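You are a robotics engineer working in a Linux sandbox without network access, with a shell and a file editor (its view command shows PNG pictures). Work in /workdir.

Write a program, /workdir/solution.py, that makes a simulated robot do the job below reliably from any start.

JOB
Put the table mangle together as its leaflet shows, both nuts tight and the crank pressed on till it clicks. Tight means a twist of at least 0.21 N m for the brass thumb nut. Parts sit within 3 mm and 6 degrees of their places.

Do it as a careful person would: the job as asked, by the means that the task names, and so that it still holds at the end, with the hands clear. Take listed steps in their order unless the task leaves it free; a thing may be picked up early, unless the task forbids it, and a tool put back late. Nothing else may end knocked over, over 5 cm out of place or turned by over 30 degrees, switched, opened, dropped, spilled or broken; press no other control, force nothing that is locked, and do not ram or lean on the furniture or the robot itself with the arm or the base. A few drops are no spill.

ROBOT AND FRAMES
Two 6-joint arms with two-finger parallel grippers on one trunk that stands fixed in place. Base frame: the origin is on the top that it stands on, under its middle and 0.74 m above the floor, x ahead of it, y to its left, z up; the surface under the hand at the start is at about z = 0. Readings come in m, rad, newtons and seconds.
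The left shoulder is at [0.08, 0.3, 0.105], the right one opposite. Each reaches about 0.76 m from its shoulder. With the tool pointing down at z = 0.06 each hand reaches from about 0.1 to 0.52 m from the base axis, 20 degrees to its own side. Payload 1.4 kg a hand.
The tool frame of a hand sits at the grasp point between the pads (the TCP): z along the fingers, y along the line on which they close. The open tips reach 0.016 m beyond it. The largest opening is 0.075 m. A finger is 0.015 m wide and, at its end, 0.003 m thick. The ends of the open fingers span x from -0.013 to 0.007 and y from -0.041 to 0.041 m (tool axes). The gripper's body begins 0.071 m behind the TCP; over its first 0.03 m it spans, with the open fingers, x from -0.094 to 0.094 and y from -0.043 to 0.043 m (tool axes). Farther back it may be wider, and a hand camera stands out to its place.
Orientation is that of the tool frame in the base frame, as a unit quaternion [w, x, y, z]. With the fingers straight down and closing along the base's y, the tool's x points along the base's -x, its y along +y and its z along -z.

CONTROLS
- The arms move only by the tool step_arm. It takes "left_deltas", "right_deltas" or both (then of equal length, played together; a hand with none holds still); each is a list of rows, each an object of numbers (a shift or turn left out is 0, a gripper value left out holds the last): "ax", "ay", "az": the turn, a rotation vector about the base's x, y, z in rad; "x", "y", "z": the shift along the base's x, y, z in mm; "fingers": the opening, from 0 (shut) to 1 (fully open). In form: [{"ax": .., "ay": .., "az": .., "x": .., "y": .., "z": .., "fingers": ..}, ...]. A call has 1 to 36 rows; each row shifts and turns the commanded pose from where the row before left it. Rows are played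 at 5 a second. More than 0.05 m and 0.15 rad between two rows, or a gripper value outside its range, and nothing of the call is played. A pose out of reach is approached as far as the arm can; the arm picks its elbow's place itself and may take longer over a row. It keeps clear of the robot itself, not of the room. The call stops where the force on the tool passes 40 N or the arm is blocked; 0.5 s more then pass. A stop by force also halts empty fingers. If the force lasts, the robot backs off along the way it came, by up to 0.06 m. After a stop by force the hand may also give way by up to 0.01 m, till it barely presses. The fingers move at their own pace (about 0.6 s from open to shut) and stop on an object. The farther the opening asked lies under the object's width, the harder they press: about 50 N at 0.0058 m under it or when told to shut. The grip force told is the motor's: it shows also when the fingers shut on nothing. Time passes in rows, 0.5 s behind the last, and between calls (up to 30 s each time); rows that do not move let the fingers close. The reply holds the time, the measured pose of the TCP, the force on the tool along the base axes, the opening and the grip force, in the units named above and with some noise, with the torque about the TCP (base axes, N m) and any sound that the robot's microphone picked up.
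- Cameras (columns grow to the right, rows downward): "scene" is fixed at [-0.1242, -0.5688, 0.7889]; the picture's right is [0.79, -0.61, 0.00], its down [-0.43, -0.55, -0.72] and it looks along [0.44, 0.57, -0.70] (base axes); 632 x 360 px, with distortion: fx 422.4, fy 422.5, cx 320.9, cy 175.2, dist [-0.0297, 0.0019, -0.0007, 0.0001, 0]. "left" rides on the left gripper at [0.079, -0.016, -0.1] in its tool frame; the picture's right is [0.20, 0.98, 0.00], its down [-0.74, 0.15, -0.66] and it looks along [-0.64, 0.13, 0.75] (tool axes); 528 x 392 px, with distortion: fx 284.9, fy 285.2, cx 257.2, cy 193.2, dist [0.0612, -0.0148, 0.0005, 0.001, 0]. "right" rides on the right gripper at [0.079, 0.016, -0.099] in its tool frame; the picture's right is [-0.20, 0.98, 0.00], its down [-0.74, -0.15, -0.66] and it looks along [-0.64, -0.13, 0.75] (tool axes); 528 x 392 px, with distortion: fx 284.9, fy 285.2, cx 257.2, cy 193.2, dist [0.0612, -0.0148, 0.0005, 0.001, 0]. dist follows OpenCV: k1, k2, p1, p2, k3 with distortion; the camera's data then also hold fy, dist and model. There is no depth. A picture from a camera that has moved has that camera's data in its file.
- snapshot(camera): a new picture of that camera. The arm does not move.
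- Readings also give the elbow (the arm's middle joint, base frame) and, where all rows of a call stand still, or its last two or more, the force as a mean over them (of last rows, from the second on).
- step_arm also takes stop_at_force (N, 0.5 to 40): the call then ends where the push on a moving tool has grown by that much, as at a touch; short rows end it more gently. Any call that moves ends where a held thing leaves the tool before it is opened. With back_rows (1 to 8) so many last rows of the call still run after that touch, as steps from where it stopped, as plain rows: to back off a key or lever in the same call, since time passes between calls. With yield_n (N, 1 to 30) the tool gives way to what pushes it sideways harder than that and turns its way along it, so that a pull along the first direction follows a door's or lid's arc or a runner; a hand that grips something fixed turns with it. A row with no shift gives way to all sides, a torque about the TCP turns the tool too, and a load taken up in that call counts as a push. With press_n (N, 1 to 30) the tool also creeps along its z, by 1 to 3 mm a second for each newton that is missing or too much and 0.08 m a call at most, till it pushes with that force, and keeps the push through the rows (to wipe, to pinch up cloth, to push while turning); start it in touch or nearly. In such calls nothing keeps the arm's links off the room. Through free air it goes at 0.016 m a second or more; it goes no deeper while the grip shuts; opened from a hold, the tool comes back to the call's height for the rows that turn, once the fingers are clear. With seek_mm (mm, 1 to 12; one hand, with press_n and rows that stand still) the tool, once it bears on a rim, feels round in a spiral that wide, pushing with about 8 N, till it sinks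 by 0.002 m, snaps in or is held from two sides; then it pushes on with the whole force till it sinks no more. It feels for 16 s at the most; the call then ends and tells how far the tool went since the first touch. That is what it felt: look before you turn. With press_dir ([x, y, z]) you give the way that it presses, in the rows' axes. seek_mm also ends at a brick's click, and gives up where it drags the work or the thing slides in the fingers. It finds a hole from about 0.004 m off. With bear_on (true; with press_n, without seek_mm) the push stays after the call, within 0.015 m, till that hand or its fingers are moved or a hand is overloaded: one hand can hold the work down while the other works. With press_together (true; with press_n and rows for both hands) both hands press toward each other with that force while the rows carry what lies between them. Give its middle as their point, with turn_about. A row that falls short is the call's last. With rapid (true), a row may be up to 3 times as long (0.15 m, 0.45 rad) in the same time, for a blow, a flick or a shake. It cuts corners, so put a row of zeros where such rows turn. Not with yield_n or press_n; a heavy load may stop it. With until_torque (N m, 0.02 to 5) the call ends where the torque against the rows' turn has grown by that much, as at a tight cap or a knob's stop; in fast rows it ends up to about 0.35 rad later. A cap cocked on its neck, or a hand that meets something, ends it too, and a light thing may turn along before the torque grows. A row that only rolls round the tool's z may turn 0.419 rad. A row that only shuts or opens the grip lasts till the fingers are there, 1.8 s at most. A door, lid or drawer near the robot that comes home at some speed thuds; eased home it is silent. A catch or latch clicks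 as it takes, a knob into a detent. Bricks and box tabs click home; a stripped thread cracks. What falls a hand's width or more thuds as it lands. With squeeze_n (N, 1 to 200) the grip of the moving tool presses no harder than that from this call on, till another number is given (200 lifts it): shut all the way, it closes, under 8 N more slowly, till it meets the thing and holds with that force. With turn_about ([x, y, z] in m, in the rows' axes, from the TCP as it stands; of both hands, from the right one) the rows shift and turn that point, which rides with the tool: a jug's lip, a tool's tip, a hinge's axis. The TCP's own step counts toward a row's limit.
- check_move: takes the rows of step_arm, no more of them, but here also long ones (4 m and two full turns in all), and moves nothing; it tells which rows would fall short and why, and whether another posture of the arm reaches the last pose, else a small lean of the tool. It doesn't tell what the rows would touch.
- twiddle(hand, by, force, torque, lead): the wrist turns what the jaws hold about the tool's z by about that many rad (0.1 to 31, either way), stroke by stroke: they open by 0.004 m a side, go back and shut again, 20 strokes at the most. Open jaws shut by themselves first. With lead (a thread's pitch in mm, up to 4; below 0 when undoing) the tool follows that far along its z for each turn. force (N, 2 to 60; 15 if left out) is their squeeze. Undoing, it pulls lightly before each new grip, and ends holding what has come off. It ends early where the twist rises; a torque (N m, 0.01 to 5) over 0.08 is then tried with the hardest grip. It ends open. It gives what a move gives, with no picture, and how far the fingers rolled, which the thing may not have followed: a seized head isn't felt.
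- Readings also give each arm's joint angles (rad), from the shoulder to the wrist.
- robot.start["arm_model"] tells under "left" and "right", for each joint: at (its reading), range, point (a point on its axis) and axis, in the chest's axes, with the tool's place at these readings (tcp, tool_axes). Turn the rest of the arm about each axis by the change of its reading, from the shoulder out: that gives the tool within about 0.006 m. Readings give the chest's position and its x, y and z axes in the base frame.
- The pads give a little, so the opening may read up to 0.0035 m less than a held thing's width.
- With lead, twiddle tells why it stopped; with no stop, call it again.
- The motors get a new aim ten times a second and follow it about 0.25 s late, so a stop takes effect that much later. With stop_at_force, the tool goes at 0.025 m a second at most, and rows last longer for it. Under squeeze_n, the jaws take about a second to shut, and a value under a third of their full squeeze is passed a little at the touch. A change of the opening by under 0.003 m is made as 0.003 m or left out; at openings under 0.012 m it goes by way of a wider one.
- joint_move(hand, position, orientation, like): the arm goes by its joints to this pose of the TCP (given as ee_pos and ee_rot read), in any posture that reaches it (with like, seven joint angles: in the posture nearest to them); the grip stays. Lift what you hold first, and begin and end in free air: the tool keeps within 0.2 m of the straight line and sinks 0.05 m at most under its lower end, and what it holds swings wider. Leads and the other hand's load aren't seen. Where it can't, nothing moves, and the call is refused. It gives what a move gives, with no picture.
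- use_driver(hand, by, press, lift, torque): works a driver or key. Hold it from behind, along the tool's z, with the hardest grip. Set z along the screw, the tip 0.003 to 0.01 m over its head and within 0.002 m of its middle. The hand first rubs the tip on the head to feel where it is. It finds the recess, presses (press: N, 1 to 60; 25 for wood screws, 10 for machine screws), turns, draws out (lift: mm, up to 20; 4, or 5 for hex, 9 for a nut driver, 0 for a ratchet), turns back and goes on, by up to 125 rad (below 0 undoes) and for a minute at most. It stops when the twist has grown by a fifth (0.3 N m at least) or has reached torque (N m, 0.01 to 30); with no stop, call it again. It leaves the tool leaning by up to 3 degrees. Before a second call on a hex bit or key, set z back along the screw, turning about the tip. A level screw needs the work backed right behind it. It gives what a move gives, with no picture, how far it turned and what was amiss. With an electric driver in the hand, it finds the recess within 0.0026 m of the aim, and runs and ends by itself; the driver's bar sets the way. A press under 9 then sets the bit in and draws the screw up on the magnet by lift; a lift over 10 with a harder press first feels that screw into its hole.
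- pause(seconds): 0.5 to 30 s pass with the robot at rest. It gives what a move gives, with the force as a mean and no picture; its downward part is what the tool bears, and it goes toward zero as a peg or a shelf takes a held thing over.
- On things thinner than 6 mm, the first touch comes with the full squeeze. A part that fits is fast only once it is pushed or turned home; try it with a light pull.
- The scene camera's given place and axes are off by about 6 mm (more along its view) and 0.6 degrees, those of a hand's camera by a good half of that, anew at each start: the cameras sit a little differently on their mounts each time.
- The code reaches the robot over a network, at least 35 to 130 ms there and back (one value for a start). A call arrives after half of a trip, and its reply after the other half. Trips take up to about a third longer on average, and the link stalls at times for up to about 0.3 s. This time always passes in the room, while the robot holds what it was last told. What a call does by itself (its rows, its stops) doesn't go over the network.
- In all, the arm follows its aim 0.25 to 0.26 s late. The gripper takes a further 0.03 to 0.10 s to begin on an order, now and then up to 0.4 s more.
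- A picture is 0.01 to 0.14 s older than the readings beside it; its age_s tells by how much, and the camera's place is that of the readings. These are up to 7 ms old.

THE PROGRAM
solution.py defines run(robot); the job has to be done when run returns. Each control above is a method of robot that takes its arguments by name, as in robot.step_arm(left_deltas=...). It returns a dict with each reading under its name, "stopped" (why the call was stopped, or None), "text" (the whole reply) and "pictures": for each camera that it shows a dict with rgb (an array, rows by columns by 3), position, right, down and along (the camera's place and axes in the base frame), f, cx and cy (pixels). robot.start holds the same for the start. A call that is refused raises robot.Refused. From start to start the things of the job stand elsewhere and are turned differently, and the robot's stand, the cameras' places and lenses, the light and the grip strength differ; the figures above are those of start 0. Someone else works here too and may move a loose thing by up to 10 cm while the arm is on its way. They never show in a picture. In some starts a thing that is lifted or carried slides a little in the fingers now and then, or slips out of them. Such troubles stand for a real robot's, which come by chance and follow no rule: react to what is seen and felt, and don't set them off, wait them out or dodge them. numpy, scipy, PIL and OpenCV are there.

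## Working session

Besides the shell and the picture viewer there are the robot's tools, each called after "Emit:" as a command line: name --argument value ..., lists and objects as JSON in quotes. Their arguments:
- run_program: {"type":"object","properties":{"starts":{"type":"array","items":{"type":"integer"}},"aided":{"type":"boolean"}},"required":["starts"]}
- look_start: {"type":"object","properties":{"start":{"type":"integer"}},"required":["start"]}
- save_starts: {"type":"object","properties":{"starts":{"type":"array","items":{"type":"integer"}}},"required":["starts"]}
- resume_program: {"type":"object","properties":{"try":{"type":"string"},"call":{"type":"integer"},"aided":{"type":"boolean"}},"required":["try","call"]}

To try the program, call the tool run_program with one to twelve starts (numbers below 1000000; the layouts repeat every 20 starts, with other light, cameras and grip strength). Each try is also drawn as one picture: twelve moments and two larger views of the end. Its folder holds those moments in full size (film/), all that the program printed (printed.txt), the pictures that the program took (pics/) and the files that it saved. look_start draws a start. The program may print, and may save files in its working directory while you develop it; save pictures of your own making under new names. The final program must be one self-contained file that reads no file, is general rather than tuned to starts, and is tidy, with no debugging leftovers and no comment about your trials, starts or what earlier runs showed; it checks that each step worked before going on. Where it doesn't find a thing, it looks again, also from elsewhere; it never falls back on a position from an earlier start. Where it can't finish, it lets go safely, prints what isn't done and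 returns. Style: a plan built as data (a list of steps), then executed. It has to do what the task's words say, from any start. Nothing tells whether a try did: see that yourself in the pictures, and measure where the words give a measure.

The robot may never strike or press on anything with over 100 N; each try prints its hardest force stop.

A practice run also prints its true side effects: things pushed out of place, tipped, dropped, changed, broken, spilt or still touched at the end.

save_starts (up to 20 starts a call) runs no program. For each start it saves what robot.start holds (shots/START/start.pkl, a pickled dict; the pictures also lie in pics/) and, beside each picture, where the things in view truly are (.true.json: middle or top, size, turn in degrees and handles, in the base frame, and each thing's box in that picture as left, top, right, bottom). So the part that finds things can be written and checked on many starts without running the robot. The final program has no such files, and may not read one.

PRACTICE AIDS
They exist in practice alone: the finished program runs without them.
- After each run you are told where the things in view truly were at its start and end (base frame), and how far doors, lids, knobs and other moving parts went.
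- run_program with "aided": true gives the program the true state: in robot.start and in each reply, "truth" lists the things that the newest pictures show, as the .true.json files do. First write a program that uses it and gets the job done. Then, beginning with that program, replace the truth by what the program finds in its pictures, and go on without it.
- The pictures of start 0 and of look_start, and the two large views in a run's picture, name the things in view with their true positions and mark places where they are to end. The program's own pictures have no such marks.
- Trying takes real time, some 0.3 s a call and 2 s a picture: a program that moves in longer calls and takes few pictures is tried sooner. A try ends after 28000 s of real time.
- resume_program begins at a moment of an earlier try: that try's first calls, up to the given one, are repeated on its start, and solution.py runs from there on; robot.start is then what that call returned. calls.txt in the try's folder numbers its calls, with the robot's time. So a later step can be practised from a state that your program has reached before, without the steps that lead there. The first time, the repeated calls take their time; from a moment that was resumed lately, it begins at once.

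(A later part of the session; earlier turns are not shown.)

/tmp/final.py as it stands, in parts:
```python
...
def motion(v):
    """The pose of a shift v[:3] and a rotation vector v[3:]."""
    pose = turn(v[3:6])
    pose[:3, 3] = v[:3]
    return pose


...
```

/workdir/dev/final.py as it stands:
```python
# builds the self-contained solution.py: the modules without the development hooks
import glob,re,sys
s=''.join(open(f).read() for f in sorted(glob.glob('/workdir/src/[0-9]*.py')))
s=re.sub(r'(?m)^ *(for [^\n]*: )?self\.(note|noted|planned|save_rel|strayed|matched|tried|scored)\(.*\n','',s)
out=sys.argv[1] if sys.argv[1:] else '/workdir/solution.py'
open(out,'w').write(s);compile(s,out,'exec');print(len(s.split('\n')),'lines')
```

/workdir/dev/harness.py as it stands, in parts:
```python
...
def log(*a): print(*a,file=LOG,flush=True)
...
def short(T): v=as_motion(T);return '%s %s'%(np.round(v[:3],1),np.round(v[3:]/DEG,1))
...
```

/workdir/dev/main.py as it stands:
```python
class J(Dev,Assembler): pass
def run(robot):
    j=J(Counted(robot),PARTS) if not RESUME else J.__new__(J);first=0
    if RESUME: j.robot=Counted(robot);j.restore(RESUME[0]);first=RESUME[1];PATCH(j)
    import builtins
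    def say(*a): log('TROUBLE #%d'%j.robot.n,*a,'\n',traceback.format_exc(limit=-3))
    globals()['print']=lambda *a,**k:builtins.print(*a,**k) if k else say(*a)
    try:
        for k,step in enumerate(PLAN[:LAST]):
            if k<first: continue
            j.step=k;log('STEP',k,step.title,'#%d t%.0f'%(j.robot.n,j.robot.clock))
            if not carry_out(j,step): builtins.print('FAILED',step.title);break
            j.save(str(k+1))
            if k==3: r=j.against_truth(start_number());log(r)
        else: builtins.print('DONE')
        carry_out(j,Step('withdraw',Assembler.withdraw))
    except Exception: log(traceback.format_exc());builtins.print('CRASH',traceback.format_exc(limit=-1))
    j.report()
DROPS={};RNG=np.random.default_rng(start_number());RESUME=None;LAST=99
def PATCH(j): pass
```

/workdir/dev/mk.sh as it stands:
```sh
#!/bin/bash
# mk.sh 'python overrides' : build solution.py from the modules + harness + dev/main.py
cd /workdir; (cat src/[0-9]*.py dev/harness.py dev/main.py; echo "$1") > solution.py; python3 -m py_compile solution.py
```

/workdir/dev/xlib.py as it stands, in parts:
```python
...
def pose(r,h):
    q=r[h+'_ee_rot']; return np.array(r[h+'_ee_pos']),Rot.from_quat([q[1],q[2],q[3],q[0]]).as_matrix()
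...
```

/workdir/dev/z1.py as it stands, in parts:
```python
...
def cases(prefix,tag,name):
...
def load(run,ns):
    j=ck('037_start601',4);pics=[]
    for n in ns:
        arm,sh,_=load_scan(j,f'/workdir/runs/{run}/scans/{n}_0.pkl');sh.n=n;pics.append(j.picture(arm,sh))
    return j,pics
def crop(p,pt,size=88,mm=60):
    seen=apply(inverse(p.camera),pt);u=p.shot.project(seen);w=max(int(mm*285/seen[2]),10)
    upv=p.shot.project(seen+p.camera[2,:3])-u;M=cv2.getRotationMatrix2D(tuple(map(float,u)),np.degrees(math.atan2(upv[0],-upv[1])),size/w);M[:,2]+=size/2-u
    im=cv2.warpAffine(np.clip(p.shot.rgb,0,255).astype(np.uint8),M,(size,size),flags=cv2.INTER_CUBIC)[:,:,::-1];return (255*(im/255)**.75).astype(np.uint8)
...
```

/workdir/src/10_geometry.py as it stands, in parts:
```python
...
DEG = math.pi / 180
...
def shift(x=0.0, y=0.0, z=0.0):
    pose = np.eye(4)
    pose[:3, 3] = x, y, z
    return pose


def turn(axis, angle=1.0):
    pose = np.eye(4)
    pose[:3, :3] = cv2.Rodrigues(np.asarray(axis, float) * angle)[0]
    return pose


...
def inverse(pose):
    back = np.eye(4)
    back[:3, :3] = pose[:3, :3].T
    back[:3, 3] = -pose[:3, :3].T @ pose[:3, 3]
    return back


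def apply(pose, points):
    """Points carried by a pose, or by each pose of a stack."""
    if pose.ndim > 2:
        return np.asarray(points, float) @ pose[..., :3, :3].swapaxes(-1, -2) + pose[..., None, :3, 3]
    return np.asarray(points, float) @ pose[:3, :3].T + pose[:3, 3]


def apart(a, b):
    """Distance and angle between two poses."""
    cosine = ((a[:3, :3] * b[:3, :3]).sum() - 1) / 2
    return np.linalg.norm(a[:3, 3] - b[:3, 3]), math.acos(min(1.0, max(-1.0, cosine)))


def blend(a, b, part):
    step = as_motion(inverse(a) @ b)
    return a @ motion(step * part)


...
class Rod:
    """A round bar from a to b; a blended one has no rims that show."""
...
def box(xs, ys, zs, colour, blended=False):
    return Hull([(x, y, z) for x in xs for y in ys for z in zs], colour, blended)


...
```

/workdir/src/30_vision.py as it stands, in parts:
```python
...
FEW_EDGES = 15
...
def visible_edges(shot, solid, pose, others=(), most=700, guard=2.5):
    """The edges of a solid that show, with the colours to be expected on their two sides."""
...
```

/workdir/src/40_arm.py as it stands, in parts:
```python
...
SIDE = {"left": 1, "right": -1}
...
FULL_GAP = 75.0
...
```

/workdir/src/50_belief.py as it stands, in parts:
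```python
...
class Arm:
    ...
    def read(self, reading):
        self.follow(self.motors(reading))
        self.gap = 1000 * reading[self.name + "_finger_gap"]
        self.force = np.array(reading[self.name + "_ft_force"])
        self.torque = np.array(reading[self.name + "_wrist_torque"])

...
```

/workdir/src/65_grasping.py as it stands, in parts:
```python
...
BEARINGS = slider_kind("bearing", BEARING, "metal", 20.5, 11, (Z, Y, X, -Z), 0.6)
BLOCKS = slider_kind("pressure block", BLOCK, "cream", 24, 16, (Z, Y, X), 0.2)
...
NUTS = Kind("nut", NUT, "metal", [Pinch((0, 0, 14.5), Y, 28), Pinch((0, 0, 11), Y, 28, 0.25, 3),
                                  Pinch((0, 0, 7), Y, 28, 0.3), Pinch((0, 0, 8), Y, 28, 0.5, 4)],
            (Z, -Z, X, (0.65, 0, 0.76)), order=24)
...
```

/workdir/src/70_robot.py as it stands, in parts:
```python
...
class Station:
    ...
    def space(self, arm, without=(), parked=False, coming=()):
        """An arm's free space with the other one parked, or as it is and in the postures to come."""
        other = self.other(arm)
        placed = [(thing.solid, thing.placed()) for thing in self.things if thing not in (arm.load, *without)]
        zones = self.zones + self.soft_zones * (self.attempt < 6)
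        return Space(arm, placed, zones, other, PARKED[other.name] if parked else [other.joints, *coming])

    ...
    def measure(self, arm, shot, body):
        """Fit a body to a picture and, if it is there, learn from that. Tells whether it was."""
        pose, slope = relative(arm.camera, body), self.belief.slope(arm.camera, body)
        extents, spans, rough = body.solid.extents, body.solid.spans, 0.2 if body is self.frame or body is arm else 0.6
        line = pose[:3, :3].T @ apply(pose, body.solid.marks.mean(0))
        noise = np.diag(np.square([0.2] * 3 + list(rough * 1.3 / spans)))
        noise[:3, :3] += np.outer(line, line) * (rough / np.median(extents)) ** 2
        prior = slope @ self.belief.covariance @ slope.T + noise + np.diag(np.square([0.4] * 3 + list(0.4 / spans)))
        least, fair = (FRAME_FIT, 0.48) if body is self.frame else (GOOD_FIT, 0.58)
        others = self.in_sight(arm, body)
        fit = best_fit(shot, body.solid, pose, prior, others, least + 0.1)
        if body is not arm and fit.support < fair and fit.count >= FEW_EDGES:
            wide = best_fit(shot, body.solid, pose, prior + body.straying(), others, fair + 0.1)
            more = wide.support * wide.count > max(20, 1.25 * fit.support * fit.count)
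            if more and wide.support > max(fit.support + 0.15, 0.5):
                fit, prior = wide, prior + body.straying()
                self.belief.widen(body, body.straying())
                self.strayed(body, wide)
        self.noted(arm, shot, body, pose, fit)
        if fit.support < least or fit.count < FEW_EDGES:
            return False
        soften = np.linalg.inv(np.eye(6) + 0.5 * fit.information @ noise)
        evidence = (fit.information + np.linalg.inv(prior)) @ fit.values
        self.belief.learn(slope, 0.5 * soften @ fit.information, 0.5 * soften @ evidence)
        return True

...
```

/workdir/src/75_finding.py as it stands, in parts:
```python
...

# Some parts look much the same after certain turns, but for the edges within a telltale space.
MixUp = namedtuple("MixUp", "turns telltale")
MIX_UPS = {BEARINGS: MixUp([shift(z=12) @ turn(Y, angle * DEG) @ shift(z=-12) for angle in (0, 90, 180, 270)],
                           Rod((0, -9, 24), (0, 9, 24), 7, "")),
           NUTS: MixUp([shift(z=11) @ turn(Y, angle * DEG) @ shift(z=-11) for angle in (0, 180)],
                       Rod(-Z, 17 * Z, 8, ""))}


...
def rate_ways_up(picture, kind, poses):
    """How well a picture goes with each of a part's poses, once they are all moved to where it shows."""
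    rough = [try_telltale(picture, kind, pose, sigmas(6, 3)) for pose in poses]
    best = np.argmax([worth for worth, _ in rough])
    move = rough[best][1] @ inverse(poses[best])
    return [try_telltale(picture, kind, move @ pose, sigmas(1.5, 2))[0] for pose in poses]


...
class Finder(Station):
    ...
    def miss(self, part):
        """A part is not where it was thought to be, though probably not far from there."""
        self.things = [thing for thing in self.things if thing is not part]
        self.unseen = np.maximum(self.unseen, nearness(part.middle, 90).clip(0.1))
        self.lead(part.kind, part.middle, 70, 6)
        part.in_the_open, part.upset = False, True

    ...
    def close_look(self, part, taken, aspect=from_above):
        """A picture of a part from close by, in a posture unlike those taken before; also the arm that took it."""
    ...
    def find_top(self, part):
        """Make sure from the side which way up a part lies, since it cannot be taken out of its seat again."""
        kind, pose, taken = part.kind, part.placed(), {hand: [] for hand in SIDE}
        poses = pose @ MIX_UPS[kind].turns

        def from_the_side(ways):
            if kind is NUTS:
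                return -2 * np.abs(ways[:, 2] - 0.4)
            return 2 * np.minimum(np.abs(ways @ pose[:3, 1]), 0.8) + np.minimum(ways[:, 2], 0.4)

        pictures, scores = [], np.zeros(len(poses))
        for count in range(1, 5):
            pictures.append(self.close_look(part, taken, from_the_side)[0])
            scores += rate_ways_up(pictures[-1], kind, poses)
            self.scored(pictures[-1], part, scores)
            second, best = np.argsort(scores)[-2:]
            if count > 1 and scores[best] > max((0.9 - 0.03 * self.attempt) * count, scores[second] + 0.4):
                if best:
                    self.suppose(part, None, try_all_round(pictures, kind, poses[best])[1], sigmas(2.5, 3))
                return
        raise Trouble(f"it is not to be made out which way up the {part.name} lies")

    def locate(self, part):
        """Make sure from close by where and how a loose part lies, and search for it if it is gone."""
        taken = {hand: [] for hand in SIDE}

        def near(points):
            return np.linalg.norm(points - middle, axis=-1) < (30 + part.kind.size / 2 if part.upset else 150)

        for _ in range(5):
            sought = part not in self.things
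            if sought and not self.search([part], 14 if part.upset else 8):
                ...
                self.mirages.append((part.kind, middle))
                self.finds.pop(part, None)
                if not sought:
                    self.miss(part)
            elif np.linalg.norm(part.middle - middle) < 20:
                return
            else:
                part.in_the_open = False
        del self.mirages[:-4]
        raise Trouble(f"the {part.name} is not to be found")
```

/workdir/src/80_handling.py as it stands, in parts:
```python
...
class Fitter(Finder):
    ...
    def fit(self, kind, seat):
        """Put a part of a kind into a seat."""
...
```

```bash
cd /workdir && sed -n 1,134p src/70_robot.py
```

```text
# ----------------------------------------------------------------------------
# Moving and looking
# ----------------------------------------------------------------------------

PARKED = {hand: np.array([0.95 * side, -0.45, 1.0, 1.35, 0, 0]) for hand, side in SIDE.items()}
GOOD_FIT, FRAME_FIT, REST_FIT = 0.3, 0.42, 0.38
CLUTTER = 60.0


class Blocked(Trouble):
    """There is no clear way, and nothing has moved."""


class Hemmed(Trouble):
    """No hand can take a part as it lies and bring it to its place."""


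class Dropped(Trouble):
    """The part has left the fingers."""


class Station:
    """The robot, and all that is known of the table before it."""

    def __init__(self, robot, kinds):
        self.robot, self.belief = robot, Belief()
        self.arms = {hand: Arm(hand, self.belief, robot.start) for hand in SIDE}
        self.frame, *self.parts = [self.belief.add(Part(kind), np.zeros(6)) for kind in (FRAMES, *kinds)]
        self.things, self.zones, self.soft_zones, self.clicks, self.attempt = [], [], [], 0, 0

    def other(self, arm):
        return self.arms["left" if arm.name == "right" else "right"]

    def space(self, arm, without=(), parked=False, coming=()):
        """An arm's free space with the other one parked, or as it is and in the postures to come."""
        other = self.other(arm)
        placed = [(thing.solid, thing.placed()) for thing in self.things if thing not in (arm.load, *without)]
        zones = self.zones + self.soft_zones * (self.attempt < 6)
        return Space(arm, placed, zones, other, PARKED[other.name] if parked else [other.joints, *coming])

    def call(self, control, **arguments):
        reply = getattr(self.robot, control)(**arguments)
        for arm in self.arms.values():
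            arm.read(reply)
        self.clicks += "click" in reply["text"] or "snap" in reply["text"]
        return reply

    def play(self, arm, path, fingers=None, free=True, leads=0.0, **options):
        """Go along a path of joint angles; `free` tells that nothing is touched on the way."""
        path = np.atleast_2d(path)
        if (arm.room(path) < -0.35).any():
            raise Trouble("a pose is out of the arm's reach")
        start = arm.joints
        for first in range(0, len(path), 36):
            piece, piece_leads = path[first:first + 36], np.broadcast_to(leads, path.shape)[first:first + 36]
            rows = arm.rows(piece, fingers, piece_leads)
            if len(piece) > 1:
                arm.link = piece[-2] - arm.offsets
            try:
                reply = self.call("step_arm", **{arm.name + "_deltas": rows}, **options)
            except self.robot.Refused as refusal:
                self.call("pause", seconds=0.5)
                arm.lose_aim()
                raise Trouble(str(refusal)) from None
            if reply["stopped"]:
                arm.aim = link_poses(arm_base(arm.name), arm.motor_joints)[-1]
                raise (Dropped if "left the tool" in reply["stopped"] else Trouble)(reply["stopped"])
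            if "out of reach" in reply["text"]:
                arm.lose_aim()
                free = False
        arm.travelled(np.abs(np.diff([start, *path], axis=0)).sum(0).max())
        moved = np.abs(path - start).max(0) * LEVER > 0.2
        if free and moved.any():
            arm.learn_drive(moved)

    def straight(self, arm, tool, step=8.0, **options):
        """Move the tool along a straight line, by so many mm a row."""
        start = arm.placed()
        distance, angle = apart(start, tool)
        count = int(max(distance, 250 * angle) / step) + 1
        self.play(arm, arm.solve(np.array([blend(start, tool, (k + 1) / count) for k in range(count)])), **options)

    def settle(self, arm, tool, tolerance=0.6, tries=5, loose=Z):
        """Correct what friction leaves of a move, mainly across the loose way; tells how far off the tool still is."""
        for attempt in range(tries + 1):
            error = (arm.placed() - tool)[:3, 3]
            off = math.hypot(np.linalg.norm(error - 0.65 * (error @ loose) * loose), 40 * apart(arm.placed(), tool)[1])
            if off < tolerance or attempt == tries:
                return off
            self.straight(arm, tool)

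    def travel(self, arm, joints, fingers=None, space=None):
        """Go through free air to a posture, with the fingers narrowed before or widened after."""
        if fingers is not None and fingers < arm.gap - 3:
            self.set_fingers(arm, fingers)
        space, load = space or self.space(arm), arm.burden
        routes = (space.route(arm.joints, joints, arm.gap, load, margin) for margin in (16, 8, 4))
        route = next(filter(None, routes), None)
        if route is None:
            raise Blocked("no clear way")
        self.play(arm, joint_path(arm, arm.joints, route, 1.0 if load is None else 0.6))
        tool = link_poses(arm.parent.local, joints)[-1]
        if self.settle(arm, tool, 2.5, 2) > (6 if arm.room(joints) > 0.03 else 10):
            arm.lose_aim()
        if self.settle(arm, tool, 6, 2) > 12:
            raise Trouble("the arm did not get where it was sent")
        if fingers is not None and fingers > arm.gap + 3:
            self.set_fingers(arm, fingers)

    def park(self, arm):
        if np.abs(arm.joints - PARKED[arm.name]).max() > 0.15:
            self.travel(arm, PARKED[arm.name])

    def make_room(self, arm):
        """Take the other arm out of an arm's way, if it can get by."""
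        with suppress(Blocked):
            self.park(self.other(arm))

    def set_fingers(self, arm, gap, **options):
        """Open or shut the fingers, and give them more time if they have neither got there nor met anything."""
        gap = float(np.clip(gap, 0, FULL_GAP))
        reply = self.call("step_arm", **{arm.name + "_deltas": [{"fingers": gap / FULL_GAP}, {}]}, **options)
        if abs(arm.gap - gap) > 3 and reply[arm.name + "_grip_force"] < 4:
            self.call("pause", seconds=0.8)

    def snapshot(self, arm):
        picture = self.robot.snapshot(camera=arm.name)["pictures"][arm.name]
        arm.gains.append(whitening(picture))
        shot = Shot(picture, np.median(arm.gains, 0))
        arm.follow(solve_joints(arm_base(arm.name), shot.read @ inverse(camera_mount(arm.name))))
        return shot
```

```bash
cd /workdir && grep -A1 "STRAYED frame" runs/02[6-9]*/log.txt runs/03*/log.txt | grep " frame sup" | sed -E 's/runs.//; s/.log.txt-//; s/ +/ /g' | cut -c1-95; ls runs/039_start602/pics | grep -E "png" | tail -14 | tr '\n' ' '; grep -nE "^ *(221|223|227|228)\b" runs/039_start602/calls.txt | cut -c1-150
```

```text
026_start101 #524 r frame sup 0.58 n 203 fit [5.4 4.7 0.6] [ 0.1 -0.2 1.2] d 354
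026_start113 #352 r frame sup 0.63 n 38 fit [-2.9 -7.4 -0.6] [-0. 0. 0.6] d 544
027_start201 #1041 r frame sup 0.61 n 106 fit [3.9 6.5 0.9] [ 0.1 -0.1 2.3] d 186
027_start207 #49 l frame sup 0.56 n 51 fit [-0.9 5.7 -0.1] [ 0. -0. 0.3] d 365
027_start207 #352 l frame sup 0.60 n 132 fit [ 9.7 3.7 -1.1] [0.3 0.1 3.6] d 221
027_start207 #380 l frame sup 0.51 n 145 fit [-7.4 -1.2 0.4] [-0.1 -0.1 -3.4] d 298
027_start218 #494 r frame sup 0.66 n 142 fit [-7.4 -0.6 0.3] [ 0.1 -0. -3.2] d 248
027_start218 #510 r frame sup 0.54 n 488 fit [7.9 2.4 0.9] [ 0.1 -0.2 3.2] d 351
027_start218 #1302 r frame sup 0.56 n 102 fit [ 9.5 4. -0.6] [-0.2 0.1 -1.4] d 299
027_start218 #1334 r frame sup 0.59 n 245 fit [-5.7 -1.7 0.1] [ 0. -0. 2.4] d 376
027_start219 #389 l frame sup 0.62 n 317 fit [ 5.7 -3. 1.5] [-0.2 -0.2 -0.8] d 312
028_start309 #501 r frame sup 0.57 n 178 fit [-2.9 3.7 1. ] [-0. -0.3 -0.4] d 298
028_start402 #240 l frame sup 0.52 n 60 fit [3.3 1. 0.7] [-0. -0.1 -1.1] d 221
028_start402 #549 r frame sup 0.76 n 120 fit [-7.4 -0.6 0.9] [-0. 0.1 -3.3] d 219
028_start402 #550 l frame sup 0.61 n 428 fit [7.1 0.8 0. ] [ 0. -0.1 3.2] d 361
028_start411 #912 r frame sup 0.75 n 96 fit [-8.1 -0.8 0.8] [ 0.3 -0.1 -3.9] d 199
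028_start411 #913 l frame sup 0.63 n 367 fit [8. 2.4 0.2] [0.1 0. 3.7] d 402
028_start505 #1130 l frame sup 0.66 n 47 fit [9.4 7. 0.5] [-0. -0. 0.9] d 493
028_start505 #1144 l frame sup 0.64 n 41 fit [-9.1 -2.7 -0. ] [-0. 0. -0.] d 211
028_start508 #1312 l frame sup 0.55 n 82 fit [-6.4 -0.7 -0.2] [-0. 0. 0.8] d 485
028_start516 #1195 l frame sup 0.65 n 44 fit [ 4. -2.8 0.1] [ 0. -0. -0.7] d 319
028_start516 #1235 r frame sup 0.57 n 36 fit [-1.4 2.6 0.1] [ 0. -0. 1.2] d 309
037_start607 #47 r frame sup 0.56 n 72 fit [-4.6 -7.5 -1.9] [-0. 0.2 -0.1] d 568
037_start609 #222 r frame sup 0.68 n 130 fit [ 8.7 -2.2 -0.1] [-0. -0. -4.3] d 191
037_start609 #226 r frame sup 0.72 n 79 fit [-7.9 1.6 0.6] [-0. -0.1 3.7] d 219
039_start602 #223 r frame sup 0.85 n 100 fit [-6.3 -1. -0.2] [ 0.1 -0.1 -3. ]
039_start602 #227 r frame sup 0.79 n 107 fit [-5.2 -1.6 0.6] [ 0.1 -0.1 -3. ]
039_start602 #230 r frame sup 0.74 n 112 fit [-6.3 -1.5 -0.1] [ 0.2 -0. -3.5]
039_start602 #239 r frame sup 0.56 n 108 fit [-9.6 -2.7 -0.3] [ 0.2 0. -5.8]
039_start602 #242 r frame sup 0.56 n 102 fit [-6.3 -3.6 -0.1] [ 0.2 -0. -4.8]
039_start604 #638 r frame sup 0.55 n 483 fit [ 10.8 -11.5 -0. ] [-0.2 -0.2 -0.9]
039_start604 #642 r frame sup 0.57 n 433 fit [-11.8 10.9 -0.4] [-0.1 0.3 0.8]
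242_right.png 244_right.png 246_right.png 254_right.png 258_right.png 260_right.png 264_right.png 265_left.png 267_right.png 268_left.png 276_right.png 277_left.png 280_right.png 281_left.png 221:221 547.1 s snapshot
223:223 548.8 s snapshot
227:227 556.4 s snapshot
228:228 556.9 s snapshot
```

```bash
cd /workdir && python3 -c "
import cv2,numpy as np
d='runs/039_start602/pics/'
cv2.imwrite('/tmp/a.png',np.hstack([cv2.imread(d+f) for f in ('260_right.png','265_left.png')]))"; for x in "026_start101 524" "027_start201 1041" "027_start218 1302" "027_start219 389" "028_start309 501" "039_start604 638"; do set -- $x; echo "== $x $(awk -v n="#$2 " 'index($0,n)&&/frame sup/{print s; exit} /^STEP/{s=$0}' runs/$1/log.txt)"; grep " frame sup" runs/$1/log.txt | grep -B2 -A3 "#$2 " | sed -E 's/ +/ /g' | cut -c1-80; done
```

```text
== 026_start101 524 STEP 11 fit the left spring #472 t839
 #518 l frame sup 0.58 n 206 fit [ 0.2 0.5 -0. ] [ 0.1 0. -0. ] d 294
 #523 l frame sup 0.54 n 195 fit [0.1 0.1 0.2] [0.1 0. 0. ] d 295
 #524 r frame sup 0.58 n 203 fit [5.4 4.7 0.6] [ 0.1 -0.2 1.2] d 354
 #526 l frame sup 0.57 n 193 fit [-2.1 -3. 0.3] [-0.1 -0. -0.4] d 288
 #527 r frame sup 0.60 n 215 fit [0.6 0.1 0.4] [ 0.1 -0.1 0.1] d 353
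 #533 l frame sup 0.56 n 199 fit [-2.1 -1.8 0.3] [-0. -0.1 -0.3] d 275
== 027_start201 1041 STEP 18 fit the rear feed board #974 t1575
 #1037 r frame sup 0.36 n 90 fit [0.8 0.2 1.3] [ 0.1 -0. -0.1] d 167
 #1038 l frame sup 0.68 n 73 fit [0.4 0.5 0.1] [ 0. -0. -0.] d 362
 #1041 r frame sup 0.61 n 106 fit [3.9 6.5 0.9] [ 0.1 -0.1 2.3] d 186
 #1042 l frame sup 0.70 n 101 fit [-0.2 -4.9 0.1] [ 0. -0. -0.7] d 360
 #1061 r frame sup 0.50 n 100 fit [-1.9 0. -1.7] [ 0. 0.1 -0.2] d 336
 #1068 r frame sup 0.45 n 81 fit [-0.9 -1.2 -0.7] [-0.1 0.1 -0.1] d 337
== 027_start218 1302 STEP 19 fit the crank #1263 t2468
 #1297 r frame sup 0.46 n 106 fit [-0.1 1.1 0.6] [ 0.1 -0.1 0.1] d 337
 #1300 r frame sup 0.42 n 108 fit [-1.2 -0. -0.8] [ 0.1 0.1 -0. ] d 306
 #1302 r frame sup 0.56 n 102 fit [ 9.5 4. -0.6] [-0.2 0.1 -1.4] d 299
 #1304 r frame sup 0.22 n 93 fit [0.9 0.6 1.1] [ 0.1 -0. -0.1] d 301
 #1308 r frame sup 0.45 n 131 fit [-1.2 1.8 -0.9] [-0.1 0. 0.9] d 314
 #1310 r frame sup 0.46 n 307 fit [-3.6 -3.9 0.3] [ 0.1 -0.1 -1. ] d 395
== 027_start219 389 STEP 10 fit the right spring #365 t624
 #384 r frame sup 0.60 n 195 fit [ 0. -0.1 0.4] [-0. 0. -0.1] d 297
 #388 r frame sup 0.59 n 197 fit [-0.5 0. 0.4] [-0. -0. -0.] d 299
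 #389 l frame sup 0.62 n 317 fit [ 5.7 -3. 1.5] [-0.2 -0.2 -0.8] d 312
 #391 r frame sup 0.46 n 195 fit [-2.4 3. 0.2] [ 0.1 -0.1 0.1] d 288
 #392 l frame sup 0.62 n 340 fit [0.2 0. 0.7] [-0. -0. 0.2] d 309
 #400 r frame sup 0.54 n 215 fit [-1.9 0.1 -0.5] [0. 0. 0.] d 276
== 028_start309 501 STEP 6 fit the wooden roller #234 t471
 #483 r frame sup 0.39 n 59 fit [-0.5 -0.5 -0.6] [-0.1 0. -0. ] d 435
 #495 l frame sup 0.55 n 317 fit [-1.8 0.1 -1.2] [-0. 0.3 -0. ] d 467
 #501 r frame sup 0.57 n 178 fit [-2.9 3.7 1. ] [-0. -0.3 -0.4] d 298
 #507 r frame sup 0.52 n 278 fit [ 0.6 -2.1 0.4] [-0. 0.1 0. ] d 403
 #511 r frame sup 0.62 n 797 fit [ 3.5 -1.5 -0.4] [ 0. -0.2 0.4] d 338
 #520 l frame sup 0.75 n 61 fit [ 1.9 -1.4 1.4] [-0.1 -0.1 -0.1] d 413
== 039_start604 638 STEP 9 toss #629 t1610
 #634 r frame sup 0.49 n 35 fit [ 0.2 -0.5 -0.4] [-0. 0. -0.]
 #636 r frame sup 0.57 n 292 fit [-0.9 -1.5 -3.6] [-0.2 0.4 -0.1]
 #638 r frame sup 0.55 n 483 fit [ 10.8 -11.5 -0. ] [-0.2 -0.2 -0.9]
 #640 r frame sup 0.00 n 0 fit [0. 0. 0.] [0. 0. 0.]
 #642 r frame sup 0.57 n 433 fit [-11.8 10.9 -0.4] [-0.1 0.3 0.8]
 #645 r frame sup 0.00 n 0 fit [0. 0. 0.] [0. 0. 0.]
```

View /tmp/a.png

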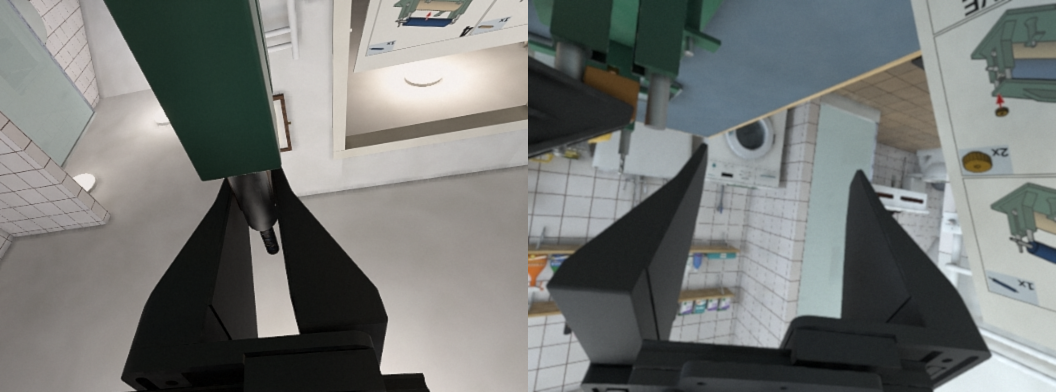

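```bash
cd /workdir && sed -n '/def lose_aim/,/def learn_drive/p' src/50_belief.py | head -70; grep -n "def rows" -A26 src/50_belief.py | head -5; echo ----610; n=$(grep -n "did not close on the bearing" runs/039_start610/log.txt | head -1 | cut -d: -f1); sed -n "$((n-26)),$((n))p" runs/039_start610/log.txt | grep -v "frame sup" | cut -c1-120; grep -E "fingers #.* to 0|AGREED|PLAN" runs/039_start610/log.txt | tail -24 | cut -c1-110
```

```text
    def lose_aim(self):
        """A move has fallen short, so that the robot's aim is known only from where the arm rests."""
        self.bias = np.clip(self.bias, -0.3 * DEG, 0.3 * DEG)
        lead = self.bias + self.push * self.band + self.lead(self.joints, self.weight * Z, self.weighs_at)
        self.aim = link_poses(arm_base(self.name), self.motor_joints + lead)[-1]
        self.drive_doubt[:6, :6] += np.diag(FRICTION ** 2)

    def travelled(self, distance):
        """After a move the small errors are partly new."""
        keep = 0.99 * math.exp(-distance / 0.3)
        self.error[6:] *= keep
        self.belief.loosen(self.slots[6:], SLACK_SIGMA * math.sqrt(1 - keep ** 2), keep)
        drift = (0.012 + 0.08 * (1 - keep)) * DEG
        self.drive_doubt += np.diag(np.square(np.r_[np.full(6, drift), 0.015 * FRICTION, 0]))

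    def learn_drive(self, moved):
186:    def rows(self, path, fingers, leads):
187-        """The rows for a path of joint angles; each joint is led by what friction and loads hold back."""
188-        rows, last = [], self.joints
189-        for joints, lead in zip(path, np.broadcast_to(leads, path.shape)):
190-            moving = np.abs(joints - last) * LEVER > 0.2
----610
      play #263 r 22 off [1.3 0.2 0.2] dq [-0.04  0.44 -0.74  0.28 -0.1  -0.25] push [ 1 -1 -1 -1 -1  1] c [-0.01 -0.11 
   NOTCH #264 +y(2) [1.29 0.44 1.14 0.49] bearing face 0.81 up 0.83 d 268
      play #265 r 9 off [-0.   1.9  1.1] dq [ 0.22  0.07 -0.36  0.32 -0.07 -0.11] push [-1 -1  1 -1  1  1] c [-0.04 -0.1
   NOTCH #266 +y(2) [2.3  0.81 1.69 0.8 ] bearing face 0.82 up 0.83 d 208
   TOP bearing [ 438.  -239.4    4.3] [69.9 70.2 71.5] +y(2)
  PLAN 4.4 RL~L [(115, -101, 7), (120, 120, 0)] w15 pick 2/0.22 seat 23/0.21
      fingers #267 r to 42: 42.9 {} 0.1 
      play #268 r 14 off [-0.5  0.5 -0.6] dq [ 0.03 -0.27  0.58 -0.44 -0.06  0.24] push [-1  1 -1  1 -1 -1] c [ 0.02 -0.
    #269 r bearing sup 0.77 n 150 fit [-0.8  0.8  1.4] [-2.3  0.1 -2.4]
      play #270 r 2 off [ 0.8 -1.3  1.7] dq [-0.13  0.02 -0.45  0.34  0.14 -0.1 ] push [ 1 -1  1 -1  1 -1] c [ 0.03 -0.0
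    #271 r bearing sup 0.77 n 150 fit [-0.  -0.5  1. ] [-2.1  0.  -1.4]
      play #272 r 3 off [ 0.5 -0.4 -0. ] dq [-0.05 -0.09  0.14 -0.22  0.1   0.24] push [ 1  1  1 -1  1  1] c [ 0.   -0.0
    #273 r bearing sup 0.76 n 149 fit [-0.4  0.2  1.5] [ 2.8 -0.5 -1.8]
      play #274 r 1 off [-1.6 -1.   0.2] dq [-0.13 -0.14  0.24  0.19 -0.08 -0.05] push [ 1  1 -1  1  1  1] c [ 0.02 -0.0
      play #275 r 1 off [-0.4 -0.6  0.2] dq [-0.13  0.15 -0.25  0.37 -0.15 -0.04] push [ 1  1 -1 -1  1  1] c [ 0.01 -0.0
      play #276 r 1 off [-0.4 -0.6  0.4] dq [-0.14  0.14 -0.28  0.41 -0.14 -0.04] push [ 1 -1  1 -1  1  1] c [ 0.01 -0.0
      play #277 r 1 off [-0.6 -0.7  0.5] dq [-0.14  0.08 -0.21  0.39 -0.13 -0.04] push [ 1 -1  1 -1  1  1] c [ 0.01 -0.0
      play #278 r 1 off [-0.3 -0.7  0.3] dq [-0.14  0.15 -0.29  0.4  -0.13 -0.04] push [ 1 -1  1 -1  1  1] c [ 0.02 -0.0
      play #279 r 1 off [-0.3 -0.7  0.4] dq [-0.14  0.15 -0.31  0.41 -0.12 -0.04] push [ 1 -1  1 -1  1  1] c [ 0.03 -0.0
      fingers #280 r to 0: 29.9 {'squeeze_n': 25.0} 21.9 
      fingers #281 r to 42: 41.8 {} 0.1 
TROUBLE #281 fit the left bearing: the fingers did not close on the bearing as they should 
   AGREED [384, 386, 389] bearing 23.0s []
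   AGREED [396, 398, 400] bearing 22.3s []
   AGREED [406, 409, 412] bearing 22.4s ['[ 439.9 -238.8    4.3] [73.9 42.  96.4]']
   AGREED [422, 424, 426] bearing 24.7s ['[ 440.9 -240.6    6.3] [68.4 70.6 69. ]']
  PLAN 4.6 RL~L [(120, -102, 7), (120, 120, 0)] w15 pick 23/0.83 seat 23/0.21
      fingers #445 r to 0: 29.6 {'squeeze_n': 25.0} 21.5 
   AGREED [451, 454, 456] bearing 23.1s []
   AGREED [460, 462, 464] bearing 23.6s []
   AGREED [468, 470, 472] bearing 19.8s ['[ 438.8 -242.5    6.9] [66.2 71.3 68.1]']
  PLAN 4.7 RL~L [(115, -101, 7), (120, 120, 0)] w15 pick 9/0.44 seat 23/0.21
      fingers #485 r to 0: 29.9 {'squeeze_n': 25.0} 20.7 
   AGREED [491, 494, 497] bearing 26.1s ['[ 438.2 -241.5    6.7] [67.  69.8 68.5]']
  PLAN 4.8 RL~L [(284, 168, 7), (120, 120, 0)] w15 pick 30/1.02 seat 23/0.21
      fingers #512 r to 0: 29.9 {'squeeze_n': 25.0} 21.2 
   AGREED [518, 520, 522] bearing 22.6s []
   AGREED [526, 529, 532] bearing 21.3s ['[ 440.3 -242.4    7.7] [67.4 70.  68.5]']
  PLAN 4.8 RL~L [(190, 187, 7), (120, 120, 0)] w15 pick 38/0.86 seat 23/0.21
      fingers #550 r to 0: 29.6 {'squeeze_n': 25.0} 21.8 
   AGREED [556, 559, 561] bearing 25.6s []
   AGREED [567, 569, 571] bearing 24.0s ['[ 441.6 -241.5    4.8] [68.1 67.6 69.7]']
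  PLAN 4.9 RL~L [(190, 187, 7), (120, 120, 0)] w15 pick 47/0.68 seat 23/0.21
   AGREED [594, 596, 599] bearing 22.5s ['[ 438.7 -243.6    5. ] [69.1 69.3 68.2]']
  PLAN 4.9 RL~L [(115, -101, 7), (120, 120, 0)] w15 pick 1/0.22 seat 23/0.21
      fingers #618 r to 0: 29.9 {'squeeze_n': 25.0} 21.9 
```

```bash
cd /workdir && awk '/^STEP 6/{p=1} p' runs/039_start601/log.txt | grep -E "STEP|AGREED|NOTCH|TROUBLE|INJ|SIGHT.*nut| nut sup" | cut -c1-130 | sed -n '1,3p;24,62p'
```

```text
STEP 6 fit the right nut #249 t558
   SIGHT #253 0.4s [('nut', '1.26', (410, -352, 2))]
    #253 r nut sup 0.89 n 114 fit [-1.1  0.5 -2.2] [-2.9 -0.6 -0. ]
    #298 l nut sup 0.65 n 73 fit [0.3 0.3 0.3] [0.2 0.  0. ]
    #300 r nut sup 0.76 n 95 fit [-0.7  0.2  0.1] [ 0.7 -0.2 -0. ]
    #301 l nut sup 0.63 n 74 fit [-0.1  0.6  0.2] [0.3 0.2 0. ]
    #305 r nut sup 0.65 n 94 fit [-0.4 -0.   0.2] [ 0.3 -0.9  0. ]
    #306 l nut sup 0.63 n 72 fit [ 0.1  0.4 -0.1] [0.3 0.5 0. ]
    #309 r nut sup 0.79 n 117 fit [ 0.5  0.3 -1.1] [0.6 2.6 0. ]
    #310 l nut sup 0.87 n 133 fit [ 0.2 -0.3  0.5] [-1.7 -0.7 -0. ]
STEP 7 fit the left nut #314 t661
   SIGHT #321 0.8s [('nut', '1.00', (355, -381, 14))]
    #321 r nut sup 0.84 n 86 fit [-1.1  0.1 -0.7] [-0.2  0.3  0. ]
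   AGREED [323, 325, 327] nut 4.3s ['[ 361.  -367.9    7.8] [-20.6   1.9  37.3]']
    #327 r nut sup 0.37 n 79 fit [ 1.7  0.4 -1.6] [ 2.1  1.3 -0.8]
   NOTCH #329 +z(20) [0.71 0.24] nut face 0.65 up 0.45 d 272
   NOTCH #331 +z(20) [1.37 0.54] nut face 0.45 up 0.45 d 212
   NOTCH #333 +z(20) [1.56 1.17] nut face 0.23 up 0.44 d 272
   NOTCH #335 +z(20) [2.15 1.61] nut face 0.01 up 0.45 d 213
TROUBLE #335 fit the left nut: it is not to be made out which way up the nut lies 
   AGREED [337, 340, 342] nut 4.6s []
TROUBLE #383 fit the left nut: the nut is not to be found 
TROUBLE #420 fit the left nut: the nut is not to be found 
TROUBLE #455 fit the left nut: the nut is not to be found 
TROUBLE #494 fit the left nut: the nut is not to be found 
TROUBLE #534 fit the left nut: the nut is not to be found 
TROUBLE #570 fit the left nut: the nut is not to be found 
TROUBLE #605 fit the left nut: the nut is not to be found 
TROUBLE #643 fit the left nut: the nut is not to be found 
TROUBLE #685 fit the left nut: the nut is not to be found 
TROUBLE #722 fit the left nut: the nut is not to be found 
TROUBLE #762 fit the left nut: the nut is not to be found 
TROUBLE #798 fit the left nut: the nut is not to be found 
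TROUBLE #837 fit the left nut: the nut is not to be found 
```

```bash
cd /workdir && cat > dev/z5.py <<'E'
__name__='x';exec(open('/workdir/dev/z1.py').read())
rows=[]
for run,ns,pt in (('039_start601',[321,323,325,327,329,331,337,340],(361,-365,16)),('039_start610',[264,266,422,424,426,384,386,389],(450,-240,7))):
    j,pics=load(run,ns);rows.append(np.hstack([crop(p,np.array(pt),160,110) for p in pics]))
cv2.imwrite('/tmp/a.png',np.vstack(rows))
E
python3 dev/z5.py; sed -n 186,203p src/50_belief.py
```

```text
    def rows(self, path, fingers, leads):
        """The rows for a path of joint angles; each joint is led by what friction and loads hold back."""
        rows, last = [], self.joints
        for joints, lead in zip(path, np.broadcast_to(leads, path.shape)):
            moving = np.abs(joints - last) * LEVER > 0.2
            self.push = np.where(moving, np.sign(joints - last), self.push)
            last = np.where(moving, joints, last)
            lead = lead + self.bias + self.push * self.band + self.lead(joints, self.weight * Z, self.weighs_at)
            aim = link_poses(arm_base(self.name), np.clip(joints - self.offsets + lead, LOWEST, HIGHEST))[-1]
            step = np.round((aim - self.aim)[:3, 3], 1)
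            spin = np.round(Rotation.from_matrix(aim[:3, :3] @ self.aim[:3, :3].T).as_rotvec(), 3)
            self.aim[:3, 3] += step
            self.aim[:3, :3] = turn(spin)[:3, :3] @ self.aim[:3, :3]
            rows.append(dict(zip(("x", "y", "z", "ax", "ay", "az"), map(float, [*step, *spin]))))
            if fingers is not None:
                rows[-1]["fingers"] = float(np.clip(fingers / FULL_GAP, 0, 1))
        return rows
```

View /tmp/a.png

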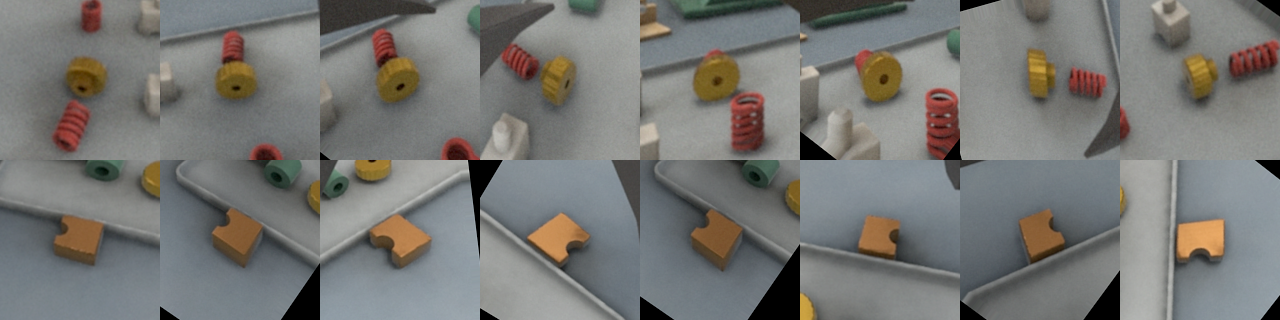

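```bash
cd /workdir && python3 - <<'E'
def sub(p,old,new):
    s=open(p).read();assert s.count(old)==1,(p,old);open(p,'w').write(s.replace(old,new))
sub('src/70_robot.py','''        if body is not arm and fit.support < fair and fit.count >= FEW_EDGES:''',
'''        if body is not arm and fit.support < fair and fit.count >= (BROAD_VIEW if body is self.frame else FEW_EDGES):''')
sub('src/70_robot.py','''CLUTTER = 60.0
''','''BROAD_VIEW = 160
CLUTTER = 60.0
''')
sub('src/70_robot.py','''        for first in range(0, len(path), 36):
            piece, piece_leads = path[first:first + 36], np.broadcast_to(leads, path.shape)[first:first + 36]''',
'''        for first in range(0, len(path), 34):
            piece, piece_leads = path[first:first + 34], np.broadcast_to(leads, path.shape)[first:first + 34]''')
sub('src/50_belief.py','''            step = np.round((aim - self.aim)[:3, 3], 1)
            spin = np.round(Rotation.from_matrix(aim[:3, :3] @ self.aim[:3, :3].T).as_rotvec(), 3)
            self.aim[:3, 3] += step
            self.aim[:3, :3] = turn(spin)[:3, :3] @ self.aim[:3, :3]
            rows.append(dict(zip(("x", "y", "z", "ax", "ay", "az"), map(float, [*step, *spin]))))
            if fingers is not None:
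                rows[-1]["fingers"] = float(np.clip(fingers / FULL_GAP, 0, 1))
        return rows
''','''            distance, angle = apart(self.aim, aim)
            held_back = not rows and (distance > 45 or angle > 0.14)
            rows += [self.row(blend(self.aim, aim, share)) for share in (1 / 3, 1 / 2) if held_back]
            rows.append(self.row(aim))
        return rows

    def row(self, aim):
        """The row that takes the robot's aim to a new one."""
        step = np.round((aim - self.aim)[:3, 3], 1)
        spin = np.round(Rotation.from_matrix(aim[:3, :3] @ self.aim[:3, :3].T).as_rotvec(), 3)
        self.aim[:3, 3] += step
        self.aim[:3, :3] = turn(spin)[:3, :3] @ self.aim[:3, :3]
        return dict(zip(("x", "y", "z", "ax", "ay", "az"), map(float, [*step, *spin])))
''')
sub('src/75_finding.py','''MixUp = namedtuple("MixUp", "turns telltale")
MIX_UPS = {BEARINGS: MixUp([shift(z=12) @ turn(Y, angle * DEG) @ shift(z=-12) for angle in (0, 90, 180, 270)],
                           Rod((0, -9, 24), (0, 9, 24), 7, "")),
           NUTS: MixUp([shift(z=11) @ turn(Y, angle * DEG) @ shift(z=-11) for angle in (0, 180)],
                       Rod(-Z, 17 * Z, 8, ""))}
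''','''MixUp = namedtuple("MixUp", "pivot step telltale")
MIX_UPS = {BEARINGS: MixUp(shift(z=12), 90, Rod((0, -9, 24), (0, 9, 24), 7, "")),
           BLOCKS: MixUp(shift(z=13.25), 90, box((-7, 7), (-9, 9), (-1, 39), "")),
           NUTS: MixUp(shift(z=11), 180, Rod(-Z, 17 * Z, 8, ""))}
''')
sub('src/75_finding.py','''# Some parts look much the same after certain turns, but for the edges within a telltale space.''',
'''# Turned in steps about a pivot's y, these parts look much the same but for the edges within a telltale space.''')
sub('src/75_finding.py','''        poses = pose @ MIX_UPS[kind].turns
''','''        pivot, step, _ = MIX_UPS[kind]
        poses = [pose @ pivot @ turn(Y, angle * DEG) @ inverse(pivot) for angle in range(0, 360, step)]
''')
sub('src/75_finding.py','''        del self.mirages[:-4]
''','''        del self.mirages[:-4]
        self.check_others(part)
''')
sub('src/75_finding.py','''    def locate(self, part):
''','''    def check_others(self, part):
        """Forget the small loose parts that have left their places, for a fallen part may lie just there."""
        for other in self.parts:
            if other is not part and other in self.things and other.parent is None and other.kind.size < 50:
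                picture, arm = self.close_look(other, {hand: [] for hand in SIDE})
                if not self.measure(arm, picture.shot, other):
                    self.miss(other)

    def locate(self, part):
''')
E
grep -n "fingers" src/*.py | grep -E "play\(|rows\(|def play|def rows"; grep -n "def blend" -A8 src/10_geometry.py; grep -n "def apart" -A5 src/10_geometry.py; grep -n "def joint_path" -A22 src/*.py
cat > dev/z6.py <<'E'
__name__='x';exec(open('/workdir/dev/z1.py').read())
for k,(run,trio,side,K) in list(enumerate(cases('039','SIDE','pressure block')))[int(sys.argv[1])::2]:
    j,pics=load(run,side);pose=pickle.load(open(f'/workdir/runs/{run}/scans/{side[0]}_side.pkl','rb'));pv,step,_=MIX_UPS[K]
    s=np.sum([rate_ways_up(p,K,[pose@pv@turn(Y,a*DEG)@inverse(pv) for a in range(0,360,step)]) for p in pics],0)
    print(k,'%d %.2f/%.2f'%(s.argmax(),s.max()/2,np.diff(np.sort(s))[-1]),flush=True)
E
(python3 dev/z6.py 0 >/tmp/b0.txt & python3 dev/z6.py 1 >/tmp/b1.txt; wait); sort -n /tmp/b0.txt /tmp/b1.txt | paste - - - - - -
```

```text
src/50_belief.py:186:    def rows(self, path, fingers, leads):
src/70_robot.py:51:    def play(self, arm, path, fingers=None, free=True, leads=0.0, **options):
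src/70_robot.py:59:            rows = arm.rows(piece, fingers, piece_leads)
79:def blend(a, b, part):
80-    step = as_motion(inverse(a) @ b)
81-    return a @ motion(step * part)
82-
83-
84-def heading(pose):
85-    return math.atan2(pose[1, 0], pose[0, 0])
86-
87-
73:def apart(a, b):
74-    """Distance and angle between two poses."""
75-    cosine = ((a[:3, :3] * b[:3, :3]).sum() - 1) / 2
76-    return np.linalg.norm(a[:3, 3] - b[:3, 3]), math.acos(min(1.0, max(-1.0, cosine)))
77-
78-
src/60_planning.py:125:def joint_path(arm, start, postures, pace=1.0):
src/60_planning.py-126-    """Joint angles row by row through the postures, easing in and out."""
src/60_planning.py-127-    points = np.array([start, *postures])
src/60_planning.py-128-    fine = np.vstack([np.linspace(a, b, 40, endpoint=False) for a, b in zip(points, points[1:])] + [points[-1:]])
src/60_planning.py-129-    tools = link_poses(arm.parent.local, fine)[-1]
src/60_planning.py-130-    steps = np.array([apart(a, b) for a, b in zip(tools, tools[1:])]) / (36 * pace, 0.11 * pace)
src/60_planning.py-131-    effort = np.r_[0, np.cumsum(np.maximum(steps.max(1), np.abs(np.diff(fine, axis=0)).max(1) / (0.14 * pace)) + 1e-9)]
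src/60_planning.py-132-    count = int(math.ceil(effort[-1])) + 2
src/60_planning.py-133-    speeds = np.minimum(1, np.minimum(np.arange(count) + 0.6, np.arange(count)[::-1] + 0.4) / 1.6)
src/60_planning.py-134-    marks = np.cumsum(speeds) / speeds.sum() * effort[-1]
src/60_planning.py-135-    return np.stack([np.interp(marks, effort, column) for column in fine.T], 1)
src/60_planning.py-136-
src/60_planning.py-137-
src/60_planning.py-138-def viewpoints(arm, target, distances):
src/60_planning.py-139-    """Joint angles from which the camera sees a point just beyond the fingertips, or beside them."""
src/60_planning.py-140-    rays = [(unit([0, -0.2, 1]), 15), (unit([-0.6, -0.3, 1]), 40), (unit([0.6, -0.3, 1]), 40)]
src/60_planning.py-141-    dips = 12, 25, 40, 55, 70
src/60_planning.py-142-    rolls = np.array([turn(Z, roll) @ turn(unit(np.cross(ray, Z)), math.acos(ray[2]))
src/60_planning.py-143-                      for ray, step in rays for roll in np.arange(0, 360, step) * DEG]) @ inverse(arm.camera.local)
src/60_planning.py-144-    eyes = np.array([shift(*target) @ turn(Z, bearing) @ turn(Y, (90 + dip) * DEG) @ shift(z=-distance)
src/60_planning.py-145-                     for bearing, dip, distance in product(np.arange(0, 360, 15) * DEG, dips, distances)])
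src/60_planning.py-146-    joints = arm.solve(eyes[:, None] @ rolls)
src/60_planning.py-147-    return joints[(arm.room(joints) > 0.08) & (np.abs(joints[..., 0]) < 2.1)]
0 0 1.27/1.00	1 0 1.48/1.03	2 0 1.28/0.89	3 0 1.22/0.86	4 0 1.34/0.82	5 0 1.07/0.47
6 0 1.22/0.54	7 0 1.33/1.23	8 0 1.43/1.48	9 0 1.40/1.29	10 0 1.40/0.97	11 0 1.54/1.50
12 0 1.50/1.40	13 0 1.26/0.91	14 0 1.28/0.90	15 1 0.78/0.02	16 0 1.27/0.83	17 0 1.58/1.46
18 1 1.29/0.86	19 0 1.28/0.86	20 0 1.23/0.97	21 0 0.91/0.60	22 0 1.17/0.58	23 0 1.28/1.03
24 0 1.51/1.17	25 3 1.35/0.97	26 0 1.62/1.49	27 0 1.10/0.65	28 0 1.27/0.93	29 0 1.47/1.37
30 0 1.18/0.66	31 0 1.17/0.57	32 0 1.40/1.50	33 0 1.47/1.53		
```

```bash
cd /workdir && grep -n "\.play(" src/*.py | grep -v "free=\|\*\*options" ; sed -i 's/def rows(self, path, fingers, leads)/def rows(self, path, leads)/' src/50_belief.py && sed -i 's/def play(self, arm, path, fingers=None, free=True/def play(self, arm, path, free=True/; s/arm.rows(piece, fingers, piece_leads)/arm.rows(piece, piece_leads)/' src/70_robot.py && cat > dev/z7.py <<'E'
__name__='x';exec(open('/workdir/dev/z1.py').read())
C=cases('039','SIDE','pressure block');ims=[]
for k in (25,15):
    run,trio,side,K=C[k];j,pics=load(run,trio[-1:]+side);pose=pickle.load(open(f'/workdir/runs/{run}/scans/{side[0]}_side.pkl','rb'))
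    for p in pics:
        e=visible_edges(p.shot,K.solid,inverse(p.camera)@pose)
        p.shot.rgb=p.shot.rgb.copy()
        for u in e.pixels.round().astype(int)[::2]: p.shot.rgb[u[1],u[0]]=(255,0,0)
        ims.append(crop(p,apply(pose,K.middle),200,90))
cv2.imwrite('/tmp/a.png',np.hstack(ims))
E
python3 dev/z7.py
```

```text
src/70_robot.py:104:        self.play(arm, joint_path(arm, arm.joints, route, 1.0 if load is None else 0.6))
src/75_finding.py:407:                self.play(arm, joint_path(arm, arm.joints, [*lifts, PARKED[arm.name]]))
```

View /tmp/a.png

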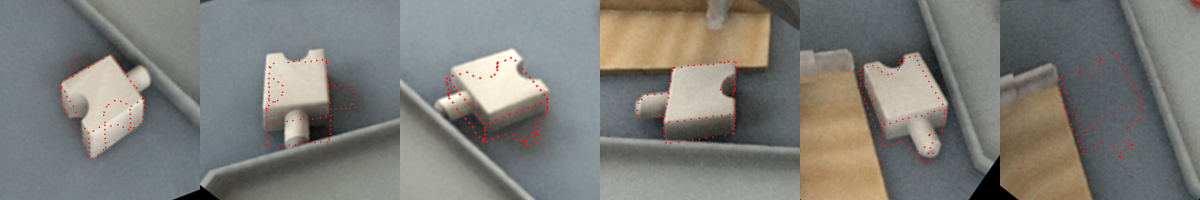

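```bash
cd /workdir && cat > dev/toss2.py <<'E'
class J(Dev,Assembler):
    def survey(s):
        super().survey();n=len(s.things);s.check_others(None);log('   OTHERS',n,len(s.things))
DROPS={8:1,9:1,13:1,5:.5}
J.save=lambda s,tag:None
J.noted=lambda s,arm,shot,body,before,fit:log('    #%d'%shot.n,arm.name[0],body.name,'sup %.2f n %d'%(fit.support,fit.count),'fit',short(motion(fit.values)))
E
python3 dev/final.py /tmp/f.py && python3 dev/lint.py /tmp/f.py 120 v && dev/mk.sh "$(cat dev/toss2.py)"
```

```text
2978 lines
unread attributes []
undefined self. ['cells', 'xs', 'ys']
undefined names []
unread fields MixUp ['pivot', 'step']
unread fields Errand ['part', 'hand', 'index']
2978 lines; {110: 121, 120: 0, 125: 0, 130: 0}
```

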